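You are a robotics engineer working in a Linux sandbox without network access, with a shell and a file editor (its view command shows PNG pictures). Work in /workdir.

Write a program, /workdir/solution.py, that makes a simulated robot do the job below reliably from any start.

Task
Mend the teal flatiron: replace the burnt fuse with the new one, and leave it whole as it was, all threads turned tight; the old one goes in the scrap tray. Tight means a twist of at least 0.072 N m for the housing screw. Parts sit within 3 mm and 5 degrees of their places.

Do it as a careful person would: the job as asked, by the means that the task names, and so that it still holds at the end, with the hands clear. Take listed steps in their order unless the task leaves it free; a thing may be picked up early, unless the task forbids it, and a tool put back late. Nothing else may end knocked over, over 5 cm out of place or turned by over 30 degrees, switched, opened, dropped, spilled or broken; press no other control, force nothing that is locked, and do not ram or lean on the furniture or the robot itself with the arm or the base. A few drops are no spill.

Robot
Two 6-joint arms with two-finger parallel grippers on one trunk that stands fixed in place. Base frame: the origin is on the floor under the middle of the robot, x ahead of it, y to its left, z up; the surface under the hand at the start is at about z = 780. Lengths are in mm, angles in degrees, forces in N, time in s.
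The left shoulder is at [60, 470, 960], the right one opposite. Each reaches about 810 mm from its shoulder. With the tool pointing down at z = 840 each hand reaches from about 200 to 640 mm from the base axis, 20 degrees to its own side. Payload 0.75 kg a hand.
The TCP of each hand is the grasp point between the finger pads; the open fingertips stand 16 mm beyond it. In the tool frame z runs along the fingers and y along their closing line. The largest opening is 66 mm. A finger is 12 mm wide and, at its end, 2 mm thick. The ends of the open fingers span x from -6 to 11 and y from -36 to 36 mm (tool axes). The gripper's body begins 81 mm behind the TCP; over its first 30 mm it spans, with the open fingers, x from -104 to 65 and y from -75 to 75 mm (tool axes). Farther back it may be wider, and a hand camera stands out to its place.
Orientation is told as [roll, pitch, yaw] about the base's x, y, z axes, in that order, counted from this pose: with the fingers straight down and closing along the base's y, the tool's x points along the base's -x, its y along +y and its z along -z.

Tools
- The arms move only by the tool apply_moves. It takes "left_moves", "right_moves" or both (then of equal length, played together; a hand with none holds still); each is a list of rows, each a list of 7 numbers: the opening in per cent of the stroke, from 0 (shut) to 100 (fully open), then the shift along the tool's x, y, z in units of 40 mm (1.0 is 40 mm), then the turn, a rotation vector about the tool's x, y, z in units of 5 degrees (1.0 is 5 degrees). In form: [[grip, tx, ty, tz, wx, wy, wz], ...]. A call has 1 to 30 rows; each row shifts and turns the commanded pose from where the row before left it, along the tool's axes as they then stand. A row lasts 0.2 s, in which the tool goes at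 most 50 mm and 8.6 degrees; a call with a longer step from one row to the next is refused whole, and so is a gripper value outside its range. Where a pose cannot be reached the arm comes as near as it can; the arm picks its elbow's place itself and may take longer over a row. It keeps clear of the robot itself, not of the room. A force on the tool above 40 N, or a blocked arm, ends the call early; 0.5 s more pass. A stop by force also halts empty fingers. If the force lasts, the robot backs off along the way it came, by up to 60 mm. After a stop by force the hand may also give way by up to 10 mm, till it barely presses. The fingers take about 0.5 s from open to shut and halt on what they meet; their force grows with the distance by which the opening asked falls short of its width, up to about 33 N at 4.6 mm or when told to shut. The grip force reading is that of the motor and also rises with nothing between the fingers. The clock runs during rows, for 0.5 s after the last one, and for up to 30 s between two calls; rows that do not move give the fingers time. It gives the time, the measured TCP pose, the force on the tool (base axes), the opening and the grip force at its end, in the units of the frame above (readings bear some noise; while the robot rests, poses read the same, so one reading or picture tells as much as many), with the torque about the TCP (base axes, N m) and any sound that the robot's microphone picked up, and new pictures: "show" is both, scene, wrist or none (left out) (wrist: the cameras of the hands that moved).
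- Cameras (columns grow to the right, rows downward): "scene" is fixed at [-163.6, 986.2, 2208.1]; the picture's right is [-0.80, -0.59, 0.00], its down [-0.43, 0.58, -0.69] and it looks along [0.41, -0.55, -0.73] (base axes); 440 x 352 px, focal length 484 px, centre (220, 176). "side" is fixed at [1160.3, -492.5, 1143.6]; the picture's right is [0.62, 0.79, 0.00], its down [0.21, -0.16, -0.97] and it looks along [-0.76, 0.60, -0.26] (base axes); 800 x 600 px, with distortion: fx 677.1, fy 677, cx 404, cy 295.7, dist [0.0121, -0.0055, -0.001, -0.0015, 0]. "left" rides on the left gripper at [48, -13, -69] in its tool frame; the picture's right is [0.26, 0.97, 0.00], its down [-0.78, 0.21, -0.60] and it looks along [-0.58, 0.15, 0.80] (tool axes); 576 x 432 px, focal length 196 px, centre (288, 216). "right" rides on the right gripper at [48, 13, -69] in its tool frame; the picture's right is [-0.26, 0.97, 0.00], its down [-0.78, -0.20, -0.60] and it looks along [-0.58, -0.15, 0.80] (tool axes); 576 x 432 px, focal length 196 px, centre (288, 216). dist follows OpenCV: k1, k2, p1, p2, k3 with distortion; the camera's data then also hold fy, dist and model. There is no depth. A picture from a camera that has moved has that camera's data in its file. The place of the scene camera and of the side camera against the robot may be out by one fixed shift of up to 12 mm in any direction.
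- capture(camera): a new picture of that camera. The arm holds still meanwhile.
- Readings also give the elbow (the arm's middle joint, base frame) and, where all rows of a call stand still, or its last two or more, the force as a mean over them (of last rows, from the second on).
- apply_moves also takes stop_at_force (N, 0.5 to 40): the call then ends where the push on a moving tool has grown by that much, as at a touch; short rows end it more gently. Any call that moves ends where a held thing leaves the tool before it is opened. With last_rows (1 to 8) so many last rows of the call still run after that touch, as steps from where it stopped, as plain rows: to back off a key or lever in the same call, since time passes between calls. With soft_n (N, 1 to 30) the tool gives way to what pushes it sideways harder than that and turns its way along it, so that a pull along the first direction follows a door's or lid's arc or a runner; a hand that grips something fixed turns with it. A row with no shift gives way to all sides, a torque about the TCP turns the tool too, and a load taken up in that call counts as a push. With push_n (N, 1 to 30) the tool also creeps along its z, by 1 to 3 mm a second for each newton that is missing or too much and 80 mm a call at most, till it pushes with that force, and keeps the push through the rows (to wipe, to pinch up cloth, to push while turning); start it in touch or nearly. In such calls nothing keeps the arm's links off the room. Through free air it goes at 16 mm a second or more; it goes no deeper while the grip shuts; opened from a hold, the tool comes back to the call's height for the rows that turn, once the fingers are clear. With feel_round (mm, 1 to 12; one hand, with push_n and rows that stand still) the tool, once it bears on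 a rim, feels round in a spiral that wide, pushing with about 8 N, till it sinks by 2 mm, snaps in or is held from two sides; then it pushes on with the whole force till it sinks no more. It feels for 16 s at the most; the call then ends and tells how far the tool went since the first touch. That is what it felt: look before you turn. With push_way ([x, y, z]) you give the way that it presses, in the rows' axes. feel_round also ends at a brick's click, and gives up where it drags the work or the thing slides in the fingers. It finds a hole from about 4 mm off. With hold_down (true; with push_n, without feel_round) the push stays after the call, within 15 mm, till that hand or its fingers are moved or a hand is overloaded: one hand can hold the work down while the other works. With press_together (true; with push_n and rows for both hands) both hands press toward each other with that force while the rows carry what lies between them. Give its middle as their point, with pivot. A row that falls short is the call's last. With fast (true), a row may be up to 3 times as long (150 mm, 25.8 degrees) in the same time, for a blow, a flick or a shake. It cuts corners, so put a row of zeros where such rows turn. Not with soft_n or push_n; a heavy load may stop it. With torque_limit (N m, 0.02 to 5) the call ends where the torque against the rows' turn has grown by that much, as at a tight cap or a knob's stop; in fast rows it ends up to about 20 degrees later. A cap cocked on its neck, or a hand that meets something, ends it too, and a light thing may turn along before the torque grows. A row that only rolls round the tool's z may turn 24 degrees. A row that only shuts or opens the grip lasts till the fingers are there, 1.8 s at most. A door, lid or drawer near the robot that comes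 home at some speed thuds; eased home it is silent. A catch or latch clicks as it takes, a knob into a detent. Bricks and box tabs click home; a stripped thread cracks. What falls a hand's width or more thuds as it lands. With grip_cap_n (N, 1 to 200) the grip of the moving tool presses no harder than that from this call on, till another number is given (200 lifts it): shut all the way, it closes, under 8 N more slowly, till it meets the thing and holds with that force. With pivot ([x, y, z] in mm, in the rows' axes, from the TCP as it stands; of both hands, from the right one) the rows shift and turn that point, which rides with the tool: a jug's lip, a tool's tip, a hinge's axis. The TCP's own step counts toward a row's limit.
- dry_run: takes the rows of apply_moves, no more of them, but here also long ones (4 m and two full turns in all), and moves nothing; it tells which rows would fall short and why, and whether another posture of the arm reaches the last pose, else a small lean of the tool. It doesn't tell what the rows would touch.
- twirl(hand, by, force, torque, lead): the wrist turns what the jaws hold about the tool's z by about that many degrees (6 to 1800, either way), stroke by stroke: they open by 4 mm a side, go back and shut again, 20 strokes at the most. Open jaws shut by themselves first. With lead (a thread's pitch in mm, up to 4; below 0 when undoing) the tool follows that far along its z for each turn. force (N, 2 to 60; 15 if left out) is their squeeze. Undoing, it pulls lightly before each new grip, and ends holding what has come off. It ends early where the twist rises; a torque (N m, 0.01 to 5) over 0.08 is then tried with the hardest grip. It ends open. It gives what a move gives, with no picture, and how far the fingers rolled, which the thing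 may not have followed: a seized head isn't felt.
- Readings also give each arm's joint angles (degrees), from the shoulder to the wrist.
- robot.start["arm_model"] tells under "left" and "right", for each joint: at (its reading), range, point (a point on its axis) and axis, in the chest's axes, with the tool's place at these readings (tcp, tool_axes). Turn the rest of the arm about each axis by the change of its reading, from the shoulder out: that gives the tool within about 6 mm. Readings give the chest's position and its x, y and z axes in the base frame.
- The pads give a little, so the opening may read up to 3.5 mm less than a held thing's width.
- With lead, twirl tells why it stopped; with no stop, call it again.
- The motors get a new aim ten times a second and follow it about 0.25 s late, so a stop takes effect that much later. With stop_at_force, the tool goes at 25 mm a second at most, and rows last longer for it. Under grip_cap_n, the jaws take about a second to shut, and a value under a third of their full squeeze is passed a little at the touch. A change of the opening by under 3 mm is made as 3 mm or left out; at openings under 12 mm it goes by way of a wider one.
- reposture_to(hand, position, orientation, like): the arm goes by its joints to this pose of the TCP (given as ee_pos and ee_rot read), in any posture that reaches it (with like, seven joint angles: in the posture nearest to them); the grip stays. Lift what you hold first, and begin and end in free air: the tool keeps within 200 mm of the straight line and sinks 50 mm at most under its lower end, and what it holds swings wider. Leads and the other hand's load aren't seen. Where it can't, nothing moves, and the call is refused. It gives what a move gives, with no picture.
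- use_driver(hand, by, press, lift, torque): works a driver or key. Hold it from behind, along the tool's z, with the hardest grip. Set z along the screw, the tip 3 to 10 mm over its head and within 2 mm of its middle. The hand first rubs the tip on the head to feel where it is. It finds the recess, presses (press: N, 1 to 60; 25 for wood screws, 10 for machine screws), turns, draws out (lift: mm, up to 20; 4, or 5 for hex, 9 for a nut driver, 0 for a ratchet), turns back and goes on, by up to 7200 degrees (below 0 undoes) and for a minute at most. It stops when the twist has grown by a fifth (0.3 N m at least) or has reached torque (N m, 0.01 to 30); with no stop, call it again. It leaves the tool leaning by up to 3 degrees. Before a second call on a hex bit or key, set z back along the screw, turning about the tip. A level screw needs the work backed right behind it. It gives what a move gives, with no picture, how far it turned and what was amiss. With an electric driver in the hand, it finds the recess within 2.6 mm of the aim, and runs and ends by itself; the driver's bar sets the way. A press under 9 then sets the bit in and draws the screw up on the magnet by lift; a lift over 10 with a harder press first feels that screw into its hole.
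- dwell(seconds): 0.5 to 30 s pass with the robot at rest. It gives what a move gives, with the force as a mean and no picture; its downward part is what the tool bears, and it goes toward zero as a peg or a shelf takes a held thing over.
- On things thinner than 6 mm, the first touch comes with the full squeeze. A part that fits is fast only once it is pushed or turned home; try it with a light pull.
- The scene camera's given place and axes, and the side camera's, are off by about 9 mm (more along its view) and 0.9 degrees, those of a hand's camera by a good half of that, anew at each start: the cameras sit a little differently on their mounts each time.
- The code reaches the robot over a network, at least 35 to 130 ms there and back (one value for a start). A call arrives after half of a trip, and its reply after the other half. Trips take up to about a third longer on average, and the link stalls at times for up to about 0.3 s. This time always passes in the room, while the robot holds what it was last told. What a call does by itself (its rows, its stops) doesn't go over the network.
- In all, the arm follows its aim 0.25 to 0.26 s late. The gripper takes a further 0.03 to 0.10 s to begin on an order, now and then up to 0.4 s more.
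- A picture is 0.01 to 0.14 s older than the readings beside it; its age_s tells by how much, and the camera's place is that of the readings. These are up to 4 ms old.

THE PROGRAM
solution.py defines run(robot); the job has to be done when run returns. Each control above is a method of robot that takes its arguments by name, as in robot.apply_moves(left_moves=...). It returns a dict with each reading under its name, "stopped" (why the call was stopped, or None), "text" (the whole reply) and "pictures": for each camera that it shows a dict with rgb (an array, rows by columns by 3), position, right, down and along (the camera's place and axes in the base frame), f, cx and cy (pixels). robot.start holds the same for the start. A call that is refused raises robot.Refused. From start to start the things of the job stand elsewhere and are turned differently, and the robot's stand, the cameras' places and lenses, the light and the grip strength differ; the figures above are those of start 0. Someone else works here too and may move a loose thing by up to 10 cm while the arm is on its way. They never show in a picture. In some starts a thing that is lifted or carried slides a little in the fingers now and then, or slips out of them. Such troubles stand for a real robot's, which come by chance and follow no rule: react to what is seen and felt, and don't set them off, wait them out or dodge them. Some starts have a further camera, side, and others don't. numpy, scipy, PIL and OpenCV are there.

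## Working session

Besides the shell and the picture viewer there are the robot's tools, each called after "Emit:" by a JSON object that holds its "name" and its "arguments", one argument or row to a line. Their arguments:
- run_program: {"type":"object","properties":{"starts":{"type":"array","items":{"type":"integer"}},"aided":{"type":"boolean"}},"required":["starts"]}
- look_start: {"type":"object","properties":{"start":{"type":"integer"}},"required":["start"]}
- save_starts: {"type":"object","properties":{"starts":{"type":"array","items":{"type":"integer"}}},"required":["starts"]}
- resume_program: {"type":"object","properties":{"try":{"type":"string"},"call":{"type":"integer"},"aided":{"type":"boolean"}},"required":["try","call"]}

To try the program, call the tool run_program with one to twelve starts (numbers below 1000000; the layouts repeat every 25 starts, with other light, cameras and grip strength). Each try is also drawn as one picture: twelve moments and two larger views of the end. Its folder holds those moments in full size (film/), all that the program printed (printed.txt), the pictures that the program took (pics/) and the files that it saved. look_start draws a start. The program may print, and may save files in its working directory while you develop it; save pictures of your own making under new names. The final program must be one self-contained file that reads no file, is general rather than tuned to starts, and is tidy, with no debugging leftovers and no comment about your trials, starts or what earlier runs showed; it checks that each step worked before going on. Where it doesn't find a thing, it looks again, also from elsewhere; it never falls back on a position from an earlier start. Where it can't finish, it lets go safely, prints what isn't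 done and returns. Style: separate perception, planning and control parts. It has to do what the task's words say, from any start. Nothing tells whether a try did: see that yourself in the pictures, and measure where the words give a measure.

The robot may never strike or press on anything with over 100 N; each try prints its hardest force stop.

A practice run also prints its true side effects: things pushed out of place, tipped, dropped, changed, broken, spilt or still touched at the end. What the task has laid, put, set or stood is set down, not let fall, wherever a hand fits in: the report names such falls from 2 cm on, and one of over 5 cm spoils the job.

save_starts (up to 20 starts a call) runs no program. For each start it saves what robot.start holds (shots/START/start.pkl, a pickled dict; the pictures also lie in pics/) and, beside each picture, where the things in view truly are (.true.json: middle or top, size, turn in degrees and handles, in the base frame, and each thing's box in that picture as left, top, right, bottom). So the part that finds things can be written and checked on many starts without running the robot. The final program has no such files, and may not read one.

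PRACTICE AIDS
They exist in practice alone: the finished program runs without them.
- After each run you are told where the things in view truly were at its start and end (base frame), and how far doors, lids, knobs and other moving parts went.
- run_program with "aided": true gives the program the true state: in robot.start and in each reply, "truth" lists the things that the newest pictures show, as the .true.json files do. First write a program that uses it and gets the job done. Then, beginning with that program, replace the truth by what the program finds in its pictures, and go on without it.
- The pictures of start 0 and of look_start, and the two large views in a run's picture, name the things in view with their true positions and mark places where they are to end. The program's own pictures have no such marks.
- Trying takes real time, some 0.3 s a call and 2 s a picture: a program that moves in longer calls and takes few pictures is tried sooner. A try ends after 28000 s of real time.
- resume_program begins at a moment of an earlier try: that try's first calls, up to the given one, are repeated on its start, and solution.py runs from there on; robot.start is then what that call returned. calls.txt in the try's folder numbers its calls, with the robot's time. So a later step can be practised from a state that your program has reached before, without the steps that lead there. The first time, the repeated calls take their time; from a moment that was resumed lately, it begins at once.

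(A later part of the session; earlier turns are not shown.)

Emit:
{"name": "run_program", "arguments": {
  "starts": [231,232,234,236,238,239,240,242,243,245,246,249]
}}

```text
start 231: the program ran to its end; ended at 2244 s after 1216 calls; force stops 0; side effects: none; picture: runs/065_start231/film.png
truly, at the start (base frame, mm): black skirt middle [455.0, 33.0, 818.0], turned 90.0 degrees; teal housing middle [454.0, 32.0, 874.0], turned 90.0 degrees; new fuse middle [457.0, -141.0, 799.0], turned 125.0 degrees; housing screw middle [455.0, 114.0, 850.0], turned 90.0 degrees; red steam needle middle [455.0, 87.0, 841.0], turned 90.0 degrees; white heel rest middle [455.0, -84.0, 856.0], turned 90.0 degrees; scrap top [515.0, -290.0, 797.0], turned -90.0 degrees; cross screwdriver middle [400.0, -250.0, 808.0], turned -90.0 degrees; grey soleplate middle [455.0, 18.0, 822.0], turned 90.0 degrees; iron job board middle [515.0, 20.0, 791.0], turned -90.0 degrees; scrap tray middle [515.0, -290.0, 804.0], turned -90.0 degrees
truly, at the end (base frame, mm): black skirt middle [457.0, 40.0, 818.0], turned 91.0 degrees; teal housing middle [457.0, 39.0, 874.0], turned 91.0 degrees; new fuse middle [458.0, -31.0, 812.0], turned 91.0 degrees; housing screw middle [455.0, 121.0, 850.0], turned 108.0 degrees; red steam needle middle [455.0, 94.0, 841.0], turned 91.0 degrees; white heel rest middle [458.0, -77.0, 856.0], turned 91.0 degrees; burnt fuse middle [515.0, -290.0, 804.0], turned 90.0 degrees; scrap top [516.0, -290.0, 797.0], turned -90.0 degrees; cross screwdriver middle [401.0, -250.0, 808.0], turned -90.0 degrees; scrap tray middle [516.0, -290.0, 804.0], turned -90.0 degrees
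truly, parts that move: steel terminal screw turns from 0 (shut) to 1080 (open) degrees: -0 at the start, -0 to -0 on the way, -0 at the end; brass terminal screw turns from 0 (shut) to 1080 (open) degrees: 360 at the start, 360 to 360 on the way, 360 at the end; skirt's neutral contact slides from 0 (shut) to 2 (open) mm: -0 at the start, -0 to -0 on the way, -0 at the end; bit case lid turns from 0 (shut) to 165 (open) degrees: -0 at the start, -0 to -0 on the way, -0 at the end; large fibre router front antenna turns from 4 (shut) to 95 (open) degrees: 4.4 at the start, 4.4 to 4.4 on the way, 4.4 at the end
    0 s  find the iron, the new fuse and the scrap tray
  175 s  take the heel rest off
  259 s  free the needle
  316 s  undo the nose screw
  575 s  undo the rear screw
  852 s  take the housing off
  925 s  take the tank off
  966 s  take the skirt off
 1018 s  put the burnt fuse in the scrap tray
 1074 s  fit the new fuse
 1130 s  put the skirt on
 1148 s  once more: the skirt is not where it had been
 1177 s  once more: the skirt is not where it had been
 1269 s  put the tank on
 1331 s  put the housing on
 1472 s  turn the nose screw tight
 1794 s  turn the rear screw tight
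 2130 s  push the needle home
 2158 s  put the heel rest on

start 232: the program ran to its end; ended at 2375 s after 1232 calls; force stops 0; side effects: none; picture: runs/065_start232/film.png
truly, at the start (base frame, mm): black skirt middle [455.0, 33.0, 818.0], turned 90.0 degrees; teal housing middle [454.0, 32.0, 874.0], turned 90.0 degrees; new fuse middle [488.0, -159.0, 800.0], turned 14.0 degrees; housing screw middle [455.0, 114.0, 850.0], turned 90.0 degrees; red steam needle middle [455.0, 87.0, 841.0], turned 90.0 degrees; white heel rest middle [455.0, -84.0, 856.0], turned 90.0 degrees; scrap top [493.0, -274.0, 797.0], turned -108.0 degrees; grey soleplate middle [455.0, 18.0, 822.0], turned 90.0 degrees; iron job board middle [515.0, 20.0, 791.0], turned -90.0 degrees; cross screwdriver middle [400.0, -250.0, 808.0], turned -90.0 degrees; scrap tray middle [493.0, -274.0, 804.0], turned -108.0 degrees
truly, at the end (base frame, mm): black skirt middle [457.0, 36.0, 818.0], turned 91.0 degrees; teal housing middle [456.0, 36.0, 874.0], turned 91.0 degrees; new fuse middle [457.0, -35.0, 812.0], turned 90.0 degrees; housing screw middle [456.0, 117.0, 850.0], turned -51.0 degrees; red steam needle middle [456.0, 90.0, 841.0], turned 104.0 degrees; white heel rest middle [457.0, -81.0, 856.0], turned 91.0 degrees; burnt fuse middle [491.0, -273.0, 804.0], turned 72.0 degrees; scrap top [494.0, -274.0, 797.0], turned -108.0 degrees; cross screwdriver middle [400.0, -250.0, 808.0], turned -90.0 degrees; scrap tray middle [494.0, -274.0, 804.0], turned -108.0 degrees
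truly, parts that move: bit case lid turns from 0 (shut) to 165 (open) degrees: -0 at the start, -0 to -0 on the way, -0 at the end; skirt's neutral contact slides from 0 (shut) to 2 (open) mm: -0 at the start, -0 to -0 on the way, -0 at the end; steel terminal screw turns from 0 (shut) to 1080 (open) degrees: -0 at the start, -0 to -0 on the way, -0 at the end; brass terminal screw turns from 0 (shut) to 1080 (open) degrees: 360 at the start, 360 to 360 on the way, 360 at the end; large fibre router front antenna turns from 4 (shut) to 95 (open) degrees: 4.4 at the start, 4.4 to 4.4 on the way, 4.4 at the end
    0 s  find the iron, the new fuse and the scrap tray
  191 s  take the heel rest off
  281 s  free the needle
  334 s  undo the nose screw
  596 s  undo the rear screw
  903 s  take the housing off
  978 s  take the tank off
 1032 s  take the skirt off
 1088 s  put the burnt fuse in the scrap tray
 1149 s  fit the new fuse
 1226 s  put the skirt on
 1309 s  put the tank on
 1369 s  put the housing on
 1535 s  turn the nose screw tight
 1895 s  turn the rear screw tight
 2237 s  push the needle home
 2262 s  put the heel rest on

start 234: the program ran to its end; ended at 2611 s after 1454 calls; force stops 0; side effects: none; picture: runs/065_start234/film.png
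truly, at the start (base frame, mm): black skirt middle [455.0, 83.0, 818.0], turned 90.0 degrees; teal housing middle [454.0, 82.0, 874.0], turned 90.0 degrees; new fuse middle [574.0, -68.0, 800.0], turned 128.0 degrees; housing screw middle [455.0, 164.0, 850.0], turned 90.0 degrees; red steam needle middle [455.0, 137.0, 841.0], turned 90.0 degrees; white heel rest middle [455.0, -34.0, 856.0], turned 90.0 degrees; scrap top [512.0, -207.0, 797.0], turned 60.0 degrees; cross screwdriver middle [400.0, -200.0, 808.0], turned -90.0 degrees; scrap tray middle [512.0, -207.0, 804.0], turned 60.0 degrees; iron job board middle [515.0, 70.0, 791.0], turned -90.0 degrees
truly, at the end (base frame, mm): black skirt middle [457.0, 84.0, 818.0], turned 89.0 degrees; teal housing middle [457.0, 83.0, 874.0], turned 88.0 degrees; new fuse middle [455.0, 13.0, 812.0], turned -91.0 degrees; housing screw middle [459.0, 165.0, 850.0], turned -78.0 degrees; red steam needle middle [458.0, 138.0, 841.0], turned 96.0 degrees; white heel rest middle [453.0, -33.0, 856.0], turned 88.0 degrees; burnt fuse middle [512.0, -205.0, 804.0], turned 60.0 degrees; scrap top [514.0, -206.0, 797.0], turned 60.0 degrees; cross screwdriver middle [400.0, -200.0, 808.0], turned -90.0 degrees
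truly, parts that move: steel terminal screw turns from 0 (shut) to 1080 (open) degrees: -0 at the start, -0 to -0 on the way, -0 at the end; bit case lid turns from 0 (shut) to 165 (open) degrees: -0 at the start, -0 to -0 on the way, -0 at the end; brass terminal screw turns from 0 (shut) to 1080 (open) degrees: 360 at the start, 360 to 360 on the way, 360 at the end; large fibre router power button slides from 0 (shut) to 2 (open) mm: -0 at the start, -0 to -0 on the way, -0 at the end
    0 s  find the iron, the new fuse and the scrap tray
  163 s  take the heel rest off
  258 s  free the needle
  313 s  undo the nose screw
  634 s  undo the rear screw
  930 s  take the housing off
 1003 s  take the tank off
 1049 s  take the skirt off
 1105 s  put the burnt fuse in the scrap tray
 1166 s  fit the new fuse
 1285 s  put the skirt on
 1372 s  put the tank on
 1438 s  put the housing on
 1607 s  turn the nose screw tight
 2084 s  turn the rear screw tight
 2485 s  push the needle home
 2516 s  put the heel rest on

start 236: the program ran to its end; ended at 2368 s after 1268 calls; force stops 0; side effects: none; picture: runs/065_start236/film.png
truly, at the start (base frame, mm): black skirt middle [355.0, 133.0, 818.0], turned 90.0 degrees; teal housing middle [354.0, 132.0, 874.0], turned 90.0 degrees; new fuse middle [461.0, 88.0, 800.0], turned 21.0 degrees; housing screw middle [355.0, 214.0, 850.0], turned 90.0 degrees; red steam needle middle [355.0, 187.0, 841.0], turned 90.0 degrees; white heel rest middle [355.0, 16.0, 856.0], turned 90.0 degrees; scrap top [415.0, -190.0, 797.0], turned -90.0 degrees; cross screwdriver middle [300.0, -150.0, 808.0], turned -90.0 degrees; scrap tray middle [415.0, -190.0, 804.0], turned -90.0 degrees; grey soleplate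 middle [355.0, 118.0, 822.0], turned 90.0 degrees; iron job board middle [415.0, 120.0, 791.0], turned -90.0 degrees
truly, at the end (base frame, mm): black skirt middle [357.0, 133.0, 818.0], turned 89.0 degrees; teal housing middle [357.0, 132.0, 874.0], turned 89.0 degrees; new fuse middle [355.0, 62.0, 812.0], turned -90.0 degrees; housing screw middle [357.0, 214.0, 850.0], turned 19.0 degrees; red steam needle middle [357.0, 187.0, 841.0], turned 80.0 degrees; white heel rest middle [355.0, 16.0, 856.0], turned 89.0 degrees; burnt fuse middle [414.0, -190.0, 804.0], turned -90.0 degrees; scrap top [415.0, -190.0, 797.0], turned -90.0 degrees; scrap tray middle [415.0, -190.0, 804.0], turned -90.0 degrees; plastic cup middle [580.0, 720.0, 830.0], turned -90.0 degrees; cross screwdriver middle [300.0, -150.0, 808.0], turned -90.0 degrees
truly, parts that move: brass terminal screw turns from 0 (shut) to 1080 (open) degrees: 360 at the start, 360 to 360 on the way, 360 at the end; bit case lid turns from 0 (shut) to 165 (open) degrees: -0 at the start, -0 to -0 on the way, -0 at the end; large fibre router front antenna turns from 4 (shut) to 95 (open) degrees: 4.4 at the start, 4.4 to 4.4 on the way, 4.4 at the end
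    0 s  find the iron, the new fuse and the scrap tray
  188 s  take the heel rest off
  280 s  free the needle
  331 s  undo the nose screw
  603 s  undo the rear screw
  881 s  take the housing off
  961 s  take the tank off
 1014 s  take the skirt off
 1068 s  put the burnt fuse in the scrap tray
 1122 s  fit the new fuse
 1143 s  once more: the new fuse is not where it had been
 1251 s  put the skirt on
 1317 s  put the tank on
 1373 s  put the housing on
 1524 s  turn the nose screw tight
 1856 s  turn the rear screw tight
 2228 s  push the needle home
 2262 s  put the heel rest on

start 238: the program ran to its end; ended at 2367 s after 1268 calls; force stops 0; side effects: none; picture: runs/065_start238/film.png
truly, at the start (base frame, mm): black skirt middle [405.0, -17.0, 818.0], turned 90.0 degrees; teal housing middle [404.0, -18.0, 874.0], turned 90.0 degrees; new fuse middle [519.0, -133.0, 800.0], turned 48.0 degrees; housing screw middle [405.0, 64.0, 850.0], turned 90.0 degrees; red steam needle middle [405.0, 37.0, 841.0], turned 90.0 degrees; white heel rest middle [404.0, -134.0, 856.0], turned 90.0 degrees; scrap top [468.0, -300.0, 797.0], turned 97.0 degrees; cross screwdriver middle [350.0, -300.0, 808.0], turned -90.0 degrees; scrap tray middle [468.0, -300.0, 804.0], turned 97.0 degrees; grey soleplate middle [405.0, -32.0, 822.0], turned 90.0 degrees; iron job board middle [465.0, -30.0, 791.0], turned -90.0 degrees
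truly, at the end (base frame, mm): black skirt middle [407.0, -13.0, 818.0], turned 91.0 degrees; teal housing middle [406.0, -14.0, 874.0], turned 91.0 degrees; new fuse middle [408.0, -84.0, 812.0], turned 91.0 degrees; housing screw middle [405.0, 68.0, 850.0], turned 17.0 degrees; red steam needle middle [405.0, 41.0, 841.0], turned 90.0 degrees; white heel rest middle [408.0, -129.0, 856.0], turned 91.0 degrees; burnt fuse middle [468.0, -299.0, 804.0], turned 97.0 degrees; scrap top [469.0, -300.0, 797.0], turned 97.0 degrees; cross screwdriver middle [351.0, -300.0, 808.0], turned -90.0 degrees; scrap tray middle [469.0, -300.0, 804.0], turned 97.0 degrees; plastic cup middle [630.0, 570.0, 830.0], turned -90.0 degrees
truly, parts that move: bit case lid turns from 0 (shut) to 165 (open) degrees: -0 at the start, -0 to -0 on the way, -0 at the end; large fibre router front antenna turns from 4 (shut) to 95 (open) degrees: 4.4 at the start, 4.4 to 4.4 on the way, 4.4 at the end
    0 s  find the iron, the new fuse and the scrap tray
  177 s  take the heel rest off
  262 s  free the needle
  314 s  undo the nose screw
  583 s  undo the rear screw
  874 s  take the housing off
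  948 s  take the tank off
 1001 s  take the skirt off
 1047 s  put the burnt fuse in the scrap tray
 1099 s  fit the new fuse
 1166 s  put the skirt on
 1232 s  put the tank on
 1297 s  put the housing on
 1436 s  turn the nose screw tight
 1833 s  turn the rear screw tight
 2258 s  push the needle home
 2282 s  put the heel rest on

start 239: the program ran to its end; ended at 1069 s after 601 calls; force stops 0; side effects: none; picture: runs/065_start239/film.png
truly, at the start (base frame, mm): black skirt middle [405.0, 33.0, 818.0], turned 90.0 degrees; teal housing middle [404.0, 32.0, 874.0], turned 90.0 degrees; new fuse middle [535.0, -111.0, 800.0], turned -30.0 degrees; housing screw middle [405.0, 114.0, 850.0], turned 90.0 degrees; red steam needle middle [405.0, 87.0, 841.0], turned 90.0 degrees; white heel rest middle [405.0, -84.0, 856.0], turned 90.0 degrees; scrap top [480.0, -255.0, 797.0], turned 90.0 degrees; grey soleplate middle [405.0, 18.0, 822.0], turned 90.0 degrees; cross screwdriver middle [350.0, -250.0, 808.0], turned -90.0 degrees; scrap tray middle [480.0, -255.0, 804.0], turned 90.0 degrees; iron job board middle [465.0, 20.0, 791.0], turned -90.0 degrees
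truly, at the end (base frame, mm): black skirt middle [406.0, 34.0, 818.0], turned 90.0 degrees; teal housing middle [405.0, 33.0, 874.0], turned 90.0 degrees; new fuse middle [535.0, -111.0, 800.0], turned -30.0 degrees; housing screw middle [307.0, 73.0, 795.0], turned -136.0 degrees; red steam needle middle [406.0, 87.0, 843.0], turned 97.0 degrees; white heel rest middle [571.0, -308.0, 837.0], turned 0.0 degrees; scrap top [480.0, -255.0, 797.0], turned 90.0 degrees; cross screwdriver middle [350.0, -250.0, 808.0], turned -90.0 degrees; scrap tray middle [480.0, -255.0, 804.0], turned 90.0 degrees; plastic cup middle [630.0, 620.0, 830.0], turned -90.0 degrees
truly, parts that move: bit case lid turns from 0 (shut) to 165 (open) degrees: -0 at the start, -0 to -0 on the way, -0 at the end
    0 s  find the iron, the new fuse and the scrap tray
  187 s  take the heel rest off
  276 s  free the needle
  329 s  undo the nose screw
  568 s  once more: the fingers do not get the nose screw
  664 s  once more: the fingers do not get the nose screw
  743 s  once more: the fingers do not get the nose screw
  804 s  once more: the fingers do not get the nose screw
  867 s  once more: the fingers do not get the nose screw
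  934 s  once more: the fingers do not get the nose screw
  996 s  once more: the fingers do not get the nose screw
Stopped: the fingers do not get the nose screw
Not done: undo the nose screw; undo the rear screw; take the housing off; take the tank off; take the skirt off; put the burnt fuse in the scrap tray; fit the new fuse; put the skirt on; put the tank on; put the housing on; turn the nose screw tight; turn the rear screw tight; push the needle home; put the heel rest on

start 240: the program ran to its end; ended at 2254 s after 1213 calls; force stops 0; side effects: none; picture: runs/065_start240/film.png
truly, at the start (base frame, mm): black skirt middle [455.0, 33.0, 818.0], turned 90.0 degrees; teal housing middle [454.0, 32.0, 874.0], turned 90.0 degrees; new fuse middle [514.0, -168.0, 800.0], turned 178.0 degrees; housing screw middle [455.0, 114.0, 850.0], turned 90.0 degrees; red steam needle middle [455.0, 87.0, 841.0], turned 90.0 degrees; white heel rest middle [455.0, -84.0, 856.0], turned 90.0 degrees; scrap top [495.0, -269.0, 797.0], turned 76.0 degrees; grey soleplate middle [455.0, 18.0, 822.0], turned 90.0 degrees; cross screwdriver middle [400.0, -250.0, 808.0], turned -90.0 degrees; iron job board middle [515.0, 20.0, 791.0], turned -90.0 degrees; scrap tray middle [495.0, -269.0, 804.0], turned 76.0 degrees
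truly, at the end (base frame, mm): black skirt middle [457.0, 35.0, 818.0], turned 90.0 degrees; teal housing middle [457.0, 34.0, 874.0], turned 90.0 degrees; new fuse middle [457.0, -37.0, 812.0], turned -90.0 degrees; housing screw middle [457.0, 115.0, 850.0], turned 57.0 degrees; red steam needle middle [457.0, 88.0, 841.0], turned 100.0 degrees; white heel rest middle [456.0, -82.0, 856.0], turned 90.0 degrees; burnt fuse middle [495.0, -267.0, 804.0], turned 77.0 degrees; scrap top [496.0, -268.0, 797.0], turned 76.0 degrees; cross screwdriver middle [400.0, -250.0, 808.0], turned -90.0 degrees; scrap tray middle [496.0, -268.0, 804.0], turned 76.0 degrees
truly, parts that move: steel terminal screw turns from 0 (shut) to 1080 (open) degrees: -0 at the start, -0 to -0 on the way, -0 at the end; brass terminal screw turns from 0 (shut) to 1080 (open) degrees: 360 at the start, 360 to 360 on the way, 360 at the end; bit case lid turns from 0 (shut) to 165 (open) degrees: -0 at the start, -0 to -0 on the way, -0 at the end; large fibre router front antenna turns from 4 (shut) to 95 (open) degrees: 4.4 at the start, 4.4 to 4.4 on the way, 4.4 at the end
    0 s  find the iron, the new fuse and the scrap tray
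  165 s  take the heel rest off
  261 s  free the needle
  314 s  undo the nose screw
  586 s  undo the rear screw
  887 s  take the housing off
  966 s  take the tank off
 1012 s  take the skirt off
 1061 s  put the burnt fuse in the scrap tray
 1117 s  fit the new fuse
 1175 s  put the skirt on
 1237 s  put the tank on
 1293 s  put the housing on
 1444 s  turn the nose screw tight
 1794 s  turn the rear screw tight
 2144 s  push the needle home
 2169 s  put the heel rest on

start 242: the program ran to its end; ended at 1377 s after 771 calls; force stops 0; side effects: none; picture: runs/065_start242/film.png
truly, at the start (base frame, mm): black skirt middle [455.0, 133.0, 818.0], turned 90.0 degrees; teal housing middle [454.0, 132.0, 874.0], turned 90.0 degrees; new fuse middle [441.0, -44.0, 799.0], turned -170.0 degrees; housing screw middle [455.0, 214.0, 850.0], turned 90.0 degrees; red steam needle middle [455.0, 187.0, 841.0], turned 90.0 degrees; white heel rest middle [455.0, 16.0, 856.0], turned 90.0 degrees; scrap top [538.0, -161.0, 798.0], turned -31.0 degrees; cross screwdriver middle [400.0, -150.0, 808.0], turned -90.0 degrees; grey soleplate middle [455.0, 118.0, 822.0], turned 90.0 degrees; iron job board middle [515.0, 120.0, 791.0], turned -90.0 degrees; scrap tray middle [538.0, -161.0, 805.0], turned -31.0 degrees
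truly, at the end (base frame, mm): black skirt middle [456.0, 137.0, 818.0], turned 90.0 degrees; teal housing middle [456.0, 137.0, 874.0], turned 90.0 degrees; new fuse middle [441.0, -44.0, 799.0], turned -170.0 degrees; housing screw middle [456.0, 218.0, 855.0], turned 144.0 degrees; red steam needle middle [456.0, 191.0, 843.0], turned 97.0 degrees; white heel rest middle [471.0, -218.0, 835.0], turned -119.0 degrees; scrap top [538.0, -161.0, 798.0], turned -31.0 degrees
truly, parts that move: steel terminal screw turns from 0 (shut) to 1080 (open) degrees: -0 at the start, -0 to -0 on the way, -0 at the end
    0 s  find the iron, the new fuse and the scrap tray
  164 s  take the heel rest off
  246 s  free the needle
  298 s  undo the nose screw
  563 s  undo the rear screw
  959 s  once more: the fingers do not get the rear screw
 1045 s  once more: the fingers do not get the rear screw
 1142 s  once more: the fingers do not get the rear screw
 1171 s  once more: the fingers do not get the rear screw
 1204 s  once more: the fingers do not get the rear screw
 1350 s  once more: the fingers have no room at the rear screw
 1360 s  once more: the fingers have no room at the rear screw
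Stopped: the fingers have no room at the rear screw
Not done: undo the rear screw; take the housing off; take the tank off; take the skirt off; put the burnt fuse in the scrap tray; fit the new fuse; put the skirt on; put the tank on; put the housing on; turn the nose screw tight; turn the rear screw tight; push the needle home; put the heel rest on

start 243: the program ran to its end; ended at 3581 s after 1880 calls; force stops 0; side effects: none; picture: runs/065_start243/film.png
truly, at the start (base frame, mm): black skirt middle [405.0, 133.0, 818.0], turned 90.0 degrees; teal housing middle [404.0, 132.0, 874.0], turned 90.0 degrees; new fuse middle [314.0, 85.0, 799.0], turned -45.0 degrees; housing screw middle [405.0, 214.0, 850.0], turned 90.0 degrees; red steam needle middle [405.0, 187.0, 841.0], turned 90.0 degrees; white heel rest middle [405.0, 16.0, 856.0], turned 90.0 degrees; scrap top [465.0, -157.0, 797.0], turned 139.0 degrees; cross screwdriver middle [350.0, -150.0, 808.0], turned -90.0 degrees; scrap tray middle [465.0, -157.0, 804.0], turned 139.0 degrees; grey soleplate middle [405.0, 118.0, 822.0], turned 90.0 degrees; iron job board middle [465.0, 120.0, 791.0], turned -90.0 degrees
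truly, at the end (base frame, mm): black skirt middle [409.0, 134.0, 818.0], turned 89.0 degrees; teal housing middle [409.0, 133.0, 874.0], turned 89.0 degrees; new fuse middle [408.0, 63.0, 812.0], turned 89.0 degrees; housing screw middle [409.0, 215.0, 850.0], turned 3.0 degrees; red steam needle middle [409.0, 188.0, 841.0], turned 102.0 degrees; white heel rest middle [407.0, 17.0, 856.0], turned 89.0 degrees; burnt fuse middle [464.0, -158.0, 804.0], turned -101.0 degrees; scrap top [466.0, -156.0, 797.0], turned 139.0 degrees; cross screwdriver middle [351.0, -150.0, 808.0], turned -91.0 degrees
truly, parts that move: steel terminal screw turns from 0 (shut) to 1080 (open) degrees: -0 at the start, -0 to -0 on the way, -0 at the end; skirt's neutral contact slides from 0 (shut) to 2 (open) mm: -0 at the start, -0 to -0 on the way, -0 at the end; brass terminal screw turns from 0 (shut) to 1080 (open) degrees: 360 at the start, 360 to 360 on the way, 360 at the end; large fibre router front antenna turns from 4 (shut) to 95 (open) degrees: 4.4 at the start, 4.4 to 4.4 on the way, 4.4 at the end; bit case lid turns from 0 (shut) to 165 (open) degrees: -0 at the start, -0 to -0 on the way, -0 at the end; large fibre router power button slides from 0 (shut) to 2 (open) mm: -0 at the start, -0 to -0 on the way, -0 at the end
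    0 s  find the iron, the new fuse and the scrap tray
  208 s  take the heel rest off
  305 s  free the needle
  362 s  undo the nose screw
  756 s  once more: the nose screw has not come out
 1142 s  undo the rear screw
 1498 s  once more: the rear screw has not come out
 1811 s  take the housing off
 1884 s  take the tank off
 1935 s  take the skirt off
 1985 s  put the burnt fuse in the scrap tray
 2044 s  fit the new fuse
 2141 s  put the skirt on
 2208 s  put the tank on
 2271 s  put the housing on
 2420 s  turn the nose screw tight
 2767 s  turn the rear screw tight
 3470 s  push the needle home
 3497 s  put the heel rest on

start 245: the program ran to its end; ended at 2512 s after 1378 calls; force stops 0; side effects: none; picture: runs/065_start245/film.png
truly, at the start (base frame, mm): black skirt middle [405.0, 133.0, 818.0], turned 90.0 degrees; teal housing middle [404.0, 132.0, 874.0], turned 90.0 degrees; new fuse middle [457.0, -99.0, 800.0], turned 89.0 degrees; housing screw middle [405.0, 214.0, 850.0], turned 90.0 degrees; red steam needle middle [405.0, 187.0, 841.0], turned 90.0 degrees; white heel rest middle [405.0, 16.0, 856.0], turned 90.0 degrees; scrap top [465.0, -190.0, 797.0], turned -90.0 degrees; cross screwdriver middle [350.0, -150.0, 808.0], turned -90.0 degrees; scrap tray middle [465.0, -190.0, 804.0], turned -90.0 degrees; grey soleplate middle [405.0, 118.0, 822.0], turned 90.0 degrees; iron job board middle [465.0, 120.0, 791.0], turned -90.0 degrees
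truly, at the end (base frame, mm): black skirt middle [407.0, 140.0, 818.0], turned 91.0 degrees; teal housing middle [407.0, 140.0, 874.0], turned 91.0 degrees; new fuse middle [408.0, 69.0, 812.0], turned 91.0 degrees; housing screw middle [405.0, 221.0, 850.0], turned 55.0 degrees; red steam needle middle [406.0, 194.0, 841.0], turned 2.0 degrees; white heel rest middle [408.0, 23.0, 856.0], turned 90.0 degrees; burnt fuse middle [464.0, -188.0, 804.0], turned -91.0 degrees; scrap top [466.0, -190.0, 797.0], turned -90.0 degrees; scrap tray middle [466.0, -190.0, 804.0], turned -90.0 degrees
truly, parts that move: bit case lid turns from 0 (shut) to 165 (open) degrees: -0 at the start, -0 to -0 on the way, -0 at the end; large fibre router front antenna turns from 4 (shut) to 95 (open) degrees: 4.4 at the start, 4.4 to 4.4 on the way, 4.4 at the end
    0 s  find the iron, the new fuse and the scrap tray
  173 s  take the heel rest off
  265 s  free the needle
  310 s  undo the nose screw
  611 s  undo the rear screw
  912 s  take the housing off
  983 s  take the tank off
 1037 s  take the skirt off
 1089 s  put the burnt fuse in the scrap tray
 1147 s  fit the new fuse
 1207 s  put the skirt on
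 1368 s  put the tank on
 1429 s  put the housing on
 1583 s  turn the nose screw tight
 1990 s  turn the rear screw tight
 2389 s  push the needle home
 2416 s  put the heel rest on

start 246: the program ran to its end; ended at 2372 s after 1246 calls; force stops 0; side effects: none; picture: runs/065_start246/film.png
truly, at the start (base frame, mm): black skirt middle [405.0, 33.0, 818.0], turned 90.0 degrees; teal housing middle [404.0, 32.0, 874.0], turned 90.0 degrees; new fuse middle [500.0, -98.0, 800.0], turned -29.0 degrees; housing screw middle [405.0, 114.0, 850.0], turned 90.0 degrees; red steam needle middle [405.0, 87.0, 841.0], turned 90.0 degrees; white heel rest middle [405.0, -84.0, 856.0], turned 90.0 degrees; scrap top [494.0, -245.0, 798.0], turned -166.0 degrees; iron job board middle [465.0, 20.0, 791.0], turned -90.0 degrees; cross screwdriver middle [350.0, -250.0, 808.0], turned -90.0 degrees; scrap tray middle [494.0, -245.0, 805.0], turned -166.0 degrees
truly, at the end (base frame, mm): black skirt middle [407.0, 37.0, 818.0], turned 90.0 degrees; teal housing middle [407.0, 36.0, 874.0], turned 90.0 degrees; new fuse middle [407.0, -34.0, 812.0], turned -90.0 degrees; housing screw middle [406.0, 118.0, 850.0], turned 146.0 degrees; red steam needle middle [406.0, 91.0, 841.0], turned 77.0 degrees; white heel rest middle [407.0, -80.0, 856.0], turned 90.0 degrees; burnt fuse middle [494.0, -245.0, 804.0], turned -166.0 degrees; scrap top [496.0, -245.0, 798.0], turned -166.0 degrees; cross screwdriver middle [350.0, -250.0, 808.0], turned -90.0 degrees; scrap tray middle [496.0, -245.0, 805.0], turned -166.0 degrees; plastic cup middle [630.0, 620.0, 830.0], turned -90.0 degrees
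truly, parts that move: steel terminal screw turns from 0 (shut) to 1080 (open) degrees: -0 at the start, -0 to -0 on the way, -0 at the end; skirt's neutral contact slides from 0 (shut) to 2 (open) mm: -0 at the start, -0 to -0 on the way, -0 at the end; bit case lid turns from 0 (shut) to 165 (open) degrees: -0 at the start, -0 to -0 on the way, -0 at the end; large fibre router front antenna turns from 4 (shut) to 95 (open) degrees: 4.4 at the start, 4.4 to 4.4 on the way, 4.4 at the end
    0 s  find the iron, the new fuse and the scrap tray
  184 s  take the heel rest off
  265 s  free the needle
  317 s  undo the nose screw
  595 s  undo the rear screw
  872 s  take the housing off
  941 s  take the tank off
  986 s  take the skirt off
 1045 s  put the burnt fuse in the scrap tray
 1102 s  fit the new fuse
 1170 s  put the skirt on
 1240 s  put the tank on
 1290 s  put the housing on
 1584 s  turn the nose screw tight
 1934 s  turn the rear screw tight
 2248 s  push the needle home
 2276 s  put the heel rest on

start 249: the program ran to its end; ended at 2538 s after 1417 calls; force stops 0; side effects: none; picture: runs/065_start249/film.png
truly, at the start (base frame, mm): black skirt middle [455.0, 83.0, 818.0], turned 90.0 degrees; teal housing middle [454.0, 82.0, 874.0], turned 90.0 degrees; new fuse middle [484.0, -97.0, 800.0], turned 165.0 degrees; housing screw middle [455.0, 164.0, 850.0], turned 90.0 degrees; red steam needle middle [455.0, 137.0, 841.0], turned 90.0 degrees; white heel rest middle [455.0, -34.0, 856.0], turned 90.0 degrees; scrap top [495.0, -225.0, 797.0], turned 149.0 degrees; grey soleplate middle [455.0, 68.0, 822.0], turned 90.0 degrees; iron job board middle [515.0, 70.0, 791.0], turned -90.0 degrees; cross screwdriver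 middle [400.0, -200.0, 808.0], turned -90.0 degrees; scrap tray middle [495.0, -225.0, 804.0], turned 149.0 degrees
truly, at the end (base frame, mm): black skirt middle [457.0, 86.0, 818.0], turned 89.0 degrees; teal housing middle [457.0, 85.0, 874.0], turned 90.0 degrees; new fuse middle [456.0, 14.0, 812.0], turned -90.0 degrees; housing screw middle [457.0, 166.0, 850.0], turned 41.0 degrees; red steam needle middle [457.0, 139.0, 841.0], turned 107.0 degrees; white heel rest middle [456.0, -32.0, 856.0], turned 90.0 degrees; burnt fuse middle [495.0, -223.0, 804.0], turned 149.0 degrees; scrap top [495.0, -225.0, 797.0], turned 149.0 degrees; cross screwdriver middle [400.0, -200.0, 808.0], turned -90.0 degrees; scrap tray middle [495.0, -225.0, 804.0], turned 149.0 degrees
truly, parts that move: bit case lid turns from 0 (shut) to 165 (open) degrees: -0 at the start, -0 to -0 on the way, -0 at the end; steel terminal screw turns from 0 (shut) to 1080 (open) degrees: -0 at the start, -0 to -0 on the way, -0 at the end; brass terminal screw turns from 0 (shut) to 1080 (open) degrees: 360 at the start, 360 to 360 on the way, 360 at the end; large fibre router power button slides from 0 (shut) to 2 (open) mm: -0 at the start, -0 to -0 on the way, -0 at the end
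    0 s  find the iron, the new fuse and the scrap tray
  174 s  take the heel rest off
  251 s  free the needle
  302 s  undo the nose screw
  557 s  undo the rear screw
  836 s  take the housing off
  914 s  take the tank off
  962 s  take the skirt off
 1015 s  put the burnt fuse in the scrap tray
 1071 s  fit the new fuse
 1141 s  put the skirt on
 1264 s  put the tank on
 1319 s  put the housing on
 1584 s  turn the nose screw tight
 1961 s  turn the rear screw tight
 2427 s  push the needle home
 2452 s  put the heel rest on
```

```bash
cd /workdir; ls runs/065_start239 runs/065_start242; cat runs/065_start239/printed.txt; echo ----; cat runs/065_start242/printed.txt; ls runs/065_start239/pics | tail -40
```

```text
runs/065_start239:
calls.txt
film
film.png
pics
printed.txt
solution.py

runs/065_start242:
calls.txt
film
film.png
pics
printed.txt
solution.py
    0 s  find the iron, the new fuse and the scrap tray
  187 s  take the heel rest off
  276 s  free the needle
  329 s  undo the nose screw
  568 s  once more: the fingers do not get the nose screw
  664 s  once more: the fingers do not get the nose screw
  743 s  once more: the fingers do not get the nose screw
  804 s  once more: the fingers do not get the nose screw
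  867 s  once more: the fingers do not get the nose screw
  934 s  once more: the fingers do not get the nose screw
  996 s  once more: the fingers do not get the nose screw
Stopped: the fingers do not get the nose screw
Not done: undo the nose screw; undo the rear screw; take the housing off; take the tank off; take the skirt off; put the burnt fuse in the scrap tray; fit the new fuse; put the skirt on; put the tank on; put the housing on; turn the nose screw tight; turn the rear screw tight; push the needle home; put the heel rest on
----
    0 s  find the iron, the new fuse and the scrap tray
  164 s  take the heel rest off
  246 s  free the needle
  298 s  undo the nose screw
  563 s  undo the rear screw
  959 s  once more: the fingers do not get the rear screw
 1045 s  once more: the fingers do not get the rear screw
 1142 s  once more: the fingers do not get the rear screw
 1171 s  once more: the fingers do not get the rear screw
 1204 s  once more: the fingers do not get the rear screw
 1350 s  once more: the fingers have no room at the rear screw
 1360 s  once more: the fingers have no room at the rear screw
Stopped: the fingers have no room at the rear screw
Not done: undo the rear screw; take the housing off; take the tank off; take the skirt off; put the burnt fuse in the scrap tray; fit the new fuse; put the skirt on; put the tank on; put the housing on; turn the nose screw tight; turn the rear screw tight; push the needle home; put the heel rest on
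511_left.json
511_left.png
516_left.json
516_left.png
521_left.json
521_left.png
525_left.json
525_left.png
538_left.json
538_left.png
544_left.json
544_left.png
556_left.json
556_left.png
563_left.json
563_left.png
568_left.json
568_left.png
572_left.json
572_left.png
586_left.json
586_left.png
591_left.json
591_left.png
598_left.json
598_left.png
604_left.json
604_left.png
609_left.json
609_left.png
613_left.json
613_left.png
631_left.json
631_left.png
637_left.json
637_left.png
643_left.json
643_left.png
649_left.json
649_left.png
```

```bash
cd /workdir; grep -n "def " src/f_job.py; sed -n '/def at_screw/,$p' src/f_job.py
```

```text
11:    def __init__(self, robot):
23:    def steps(self):
44:    def run(self):
60:    def attempt(self, step):
71:    def report(self, news):
76:    def use(self, arm):
84:    def travel(self, arm, goal):
92:    def check(self, arm, stopped=None):
102:    def lost(self):
108:    def back_off(self, arm, height=45):
114:    def look(self, arm, pose=None):
122:    def chart(self, arm, pose):
129:    def overviews(self, points):
138:    def search(self, thing, near, spread=70.0):
140:        def wanted(places):
152:    def inspect(self, thing, pose):
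161:    def locate(self, thing, arm, tool, opening):
177:    def recover(self):
197:    def survey(self):
210:    def find_iron(self):
230:    def calibrate(self, arm):
262:    def pick(self, part, grip):
274:    def steadied(self, grip):
295:    def draw_out(self, part, grip):
318:    def leave_in_seat(self):
323:    def count_as_seated(self, part):
328:    def recheck(self, arm, thing):
333:    def close_on(self, thing, grip):
353:    def weigh_up(self):
368:    def release(self):
377:    def set_down(self, pose):
394:    def tool_for(self, pose):
402:    def let_go(self):
413:    def take_off(self, part, next_parts):
429:    def open_up(self, housing, next_parts):
440:    def any_grip(self, part):
446:    def bring(self, part, goals, way):
458:    def scrap(self, fuse):
467:    def put_on(self, part):
487:    def fit(self, part, turned):
501:    def take_aim(self, turned):
515:    def insert(self, part, gate, turned, aside, watched):
541:    def snap_in(self, arm, force):
548:    def watch(self, x):
573:    def needle_enters(self):
580:    def watch_screw(self, x):
584:    def hanging_screws(self):
591:    def screws_enter(self, waiting):
615:    def free_needle(self, needle):
633:    def seat_needle(self, needle):
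652:    def rise(self, end):
655:    def at_screw(self, stance, roll=0.0, ahead=0.7):
658:    def stand_over(self, end):
678:    def sight_screw(self, stance):
695:    def stand_up(self, stance, leaning):
717:    def astray(self, arm, tool):
722:    def ready(self, stance, tool, bearing):
740:    def roll_to(self, stance, roll):
743:    def turn_screw(self, stance, goal, hard=False):
773:    def resists(self, stance, sense, tries=2):
788:    def stands_out(self, stance, height):
799:    def undo(self, end):
816:    def do_up(self, end):
840:def spiral(count):
845:def run(robot):
    def at_screw(self, stance, roll=0.0, ahead=0.7):
        return stance_pose(stance, self.iron.pose, roll, self.rise(stance.end), ahead)

    def stand_over(self, end):
        """Brings a hand over a screw, and stands the screw up if it leans in its hole."""
        stance = self.planner.turning_stance(end)
        if stance is None:
            raise Stuck("the %s screw is out of reach" % end)
        arm = stance.arm
        self.iron.shapes = [shape for shape in self.iron.shapes if shape is not HEADS[end]]
        self.locate(self.iron, arm, self.at_screw(stance), self.WIDE_OPENING)
        self.check(arm, arm.line(raised(self.at_screw(stance), 26), 12))
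        for _ in range(7):
            self.check(arm, arm.line(raised(self.at_screw(stance), 16), 6))
            arm.grip(self.WIDE_OPENING, 1)
            leaning = self.sight_screw(stance)
            if leaning is None:
                arm.opening = self.STROKE_OPENING + 2
                return stance
            self.stand_up(stance, leaning)
        self.back_off(arm, 25)
        raise Mishap("the %s screw does not stand in its hole" % end)

    def sight_screw(self, stance):
        """Corrects the iron's pose from a view of a screw. Returns how far its head leans aside, or None."""
        view, loose = self.look(stance.arm), self.out[stance.end] > self.THREAD - 1
        known = self.bench.confirm(self.iron, [view], Bench.CLOSE)
        place = apply(self.iron.pose, (SCREWS[stance.end], 0, DECK + HEAD_MIDDLE + self.rise(stance.end)))
        for shapes in [[HOUSING, SCREW_HOLES]] * int(loose and known) + [[HOUSING]]:
            shift = find_head(view, Thing(shapes, self.iron.pose), place, np.eye(3)[:2])
            aside = shift is not None and np.linalg.norm(shift) > (2.5 if loose else 5.0)
            if aside and loose and known:
                return np.r_[shift, 0]
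        if shift is not None and not aside:
            self.iron.pose = shifted(self.iron.pose, (*shift, 0))
        elif not known:
            self.back_off(stance.arm, 25)
            raise Mishap("the %s screw is not where it was" % stance.end)
        return None

    def stand_up(self, stance, leaning):
        """Pinches the head of a loose screw that leans in its hole and leads it over the hole.

        A screw that leans far has its tip on the post's rim. Its head is led on, which levers the tip off the rim.
        """
        arm = stance.arm
        past = -unit(leaning) * np.clip(np.linalg.norm(leaning) - 3.3, 0.8, 4.5)
        tool = self.planner.cradle(stance, [leaning, past], self.CRADLE_OPENING)
        if tool is None:
            self.back_off(arm, 25)
            raise Mishap("the fingers have no room at the %s screw" % stance.end)
        arm.opening = self.CRADLE_OPENING
        self.travel(arm, raised(shifted(tool, leaning), 14))
        self.ready(stance, shifted(tool, leaning), 3)
        arm.resync()
        tool = raised(tool, arm.pose[2, 3] - tool[2, 3])
        with arm.pinching(self.PINCH):
            if arm.gap > 5:
                arm.glide(shifted(tool, past))
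        self.back_off(arm, 16)
        self.travel(arm, raised(self.at_screw(stance), 16))

    def astray(self, arm, tool):
        """Whether the fingers stand too far from a screw's middle for a good grip."""
        error = offset(arm.pose, tool)
        return np.linalg.norm(error[:2]) > 1.7 or np.linalg.norm(error[3:]) > 2.5

    def ready(self, stance, tool, bearing):
        """Brings the open fingers round the screw's head and lets them touch the deck."""
        arm = stance.arm
        for _ in range(4):
            height = arm.pose[2, 3] - tool[2, 3]
            if height > 4 or self.astray(arm, tool):
                over = raised(tool, max(height, 4))
                arm.resync()
                self.check(arm, arm.line(over))
                arm.settle(over, 0.7, 2.5, tries=4)
            height, bears = arm.sink(tool, beyond=6, step=2.5, bearing=bearing, free=0.0)
            if height > 3.3:
                break
            if bears and not self.astray(arm, tool):
                return
        self.back_off(arm, 25)
        raise Mishap("the fingers do not get round the %s screw" % stance.end)

    def roll_to(self, stance, roll):
        stance.arm.roll(roll - turn_of(inverse(self.at_screw(stance)) @ stance.arm.pose)[2], rest=0)

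    def turn_screw(self, stance, goal, hard=False):
        """Strokes until a screw should be so many turns out.

        A free thread is run with a light grip, just off the deck. Hard strokes are short and bear on the deck.
        Near the seat, fingers that keep slipping off mean that the head turns in no farther.
        """
        arm, end, misses = stance.arm, stance.end, 0
        sense = np.sign(self.out[end] - goal)
        swing, ahead, shut = (12 * sense, 2.0, 0.0) if hard else (stance.swing * sense, 0.7, self.LIGHT_GRIP)
        self.roll_to(stance, swing)
        while sense * (self.out[end] - goal) > 0:
            tool = self.at_screw(stance, swing, ahead)
            if hard or misses or self.astray(arm, tool) or arm.pose[2, 3] - tool[2, 3] > 1.3:
                self.ready(stance, tool, 5 if hard else 3)
            if not hard:
                arm.resync()
            for _ in range(1 if hard else 5):
                stopped = arm.strokes(3, 2 * swing, self.STROKE_OPENING, shut)
                misses = misses + 1 if stopped or not 6.5 < arm.gap < 10 else 0
                self.out[end] -= (not misses) * 6 * swing / 360 * 0.92 * np.cos(np.radians(stance.lean)) ** 2
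                if misses or sense * (self.out[end] - goal) <= 0 or self.astray(arm, self.at_screw(stance, swing)):
                    break
            arm.grip(self.STROKE_OPENING, 1)
            leaning = self.sight_screw(stance)
            if misses > 3 and sense > 0 and self.out[end] < 2.5:
                return
            if misses > 3 or leaning is not None:
                self.back_off(arm, 25)
                raise Mishap("the fingers do not get the %s screw" % end)

    def resists(self, stance, sense, tries=2):
        """Whether a screw holds out against one of some firm turns one way."""
        arm = stance.arm
        self.roll_to(stance, -11 * sense)
        self.ready(stance, self.at_screw(stance, -11 * sense, 2.0), 3)
        for _ in range(tries):
            arm.resync()
            arm.grip(0, 3)
            stopped = 6.5 < arm.gap < 10 and "torque" in (arm.roll(22 * sense, torque_limit=0.02) or "")
            arm.grip(self.STROKE_OPENING, 1)
            if stopped:
                return True
            self.roll_to(stance, -11 * sense)
        return False

    def stands_out(self, stance, height):
        """Feels whether a screw's head reaches to a height over the deck."""
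        arm, over = stance.arm, raised(self.at_screw(stance, ahead=2.0), height)
        arm.resync()
        self.check(arm, arm.line(over))
        arm.settle(over, 0.8, 0.6)
        arm.grip(self.LIGHT_GRIP, 3)
        there = arm.gap > 6.5
        arm.grip(self.STROKE_OPENING)
        return there

    def undo(self, end):
        free = self.THREAD + 1.2
        if self.out[end] >= free:
            return
        stance = self.stand_over(end)
        for _ in range(4 if self.out[end] < 1 else 0):
            self.turn_screw(stance, self.out[end] + 0.25, hard=True)
            if not self.resists(stance, -1):
                break
            self.out[end] = 0.0
        self.turn_screw(stance, free)
        out = self.stands_out(stance, 5.5)
        self.back_off(stance.arm, 25)
        if not out:
            self.out[end] = 0.0
            raise Mishap("the %s screw has not come out" % end)

    def do_up(self, end):
        """Runs a screw down to its seat, then turns it on with the hardest grip until the fingers only slip."""
        self.out[end] = np.clip(self.out[end], 0, self.THREAD)
        stance = self.stand_over(end)
        self.turn_screw(stance, -0.3)
        if self.stands_out(stance, 4.5):
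            self.back_off(stance.arm, 25)
            self.out[end] = self.THREAD / 2
            raise Mishap("the %s screw has not gone in" % end)
        self.out[end] = 0.0
        for _ in range(2):
            if self.resists(stance, 1):
                break
            self.turn_screw(stance, self.out[end] - 0.6)
        for _ in range(2):
            self.turn_screw(stance, self.out[end] - 1.0, hard=True)
            if self.resists(stance, 1, 4):
                break
        else:
            self.report("the %s screw is down on its seat, but its twist was too small to feel" % end)
        self.back_off(stance.arm, 25)
        self.iron.shapes.append(HEADS[end])


def spiral(count):
    """Small shifts to try, the nearest first."""
    return [np.sqrt(k) * np.array([np.cos(2.4 * k), np.sin(2.4 * k), 0]) for k in range(count)]


def run(robot):
    Job(robot).run()
```

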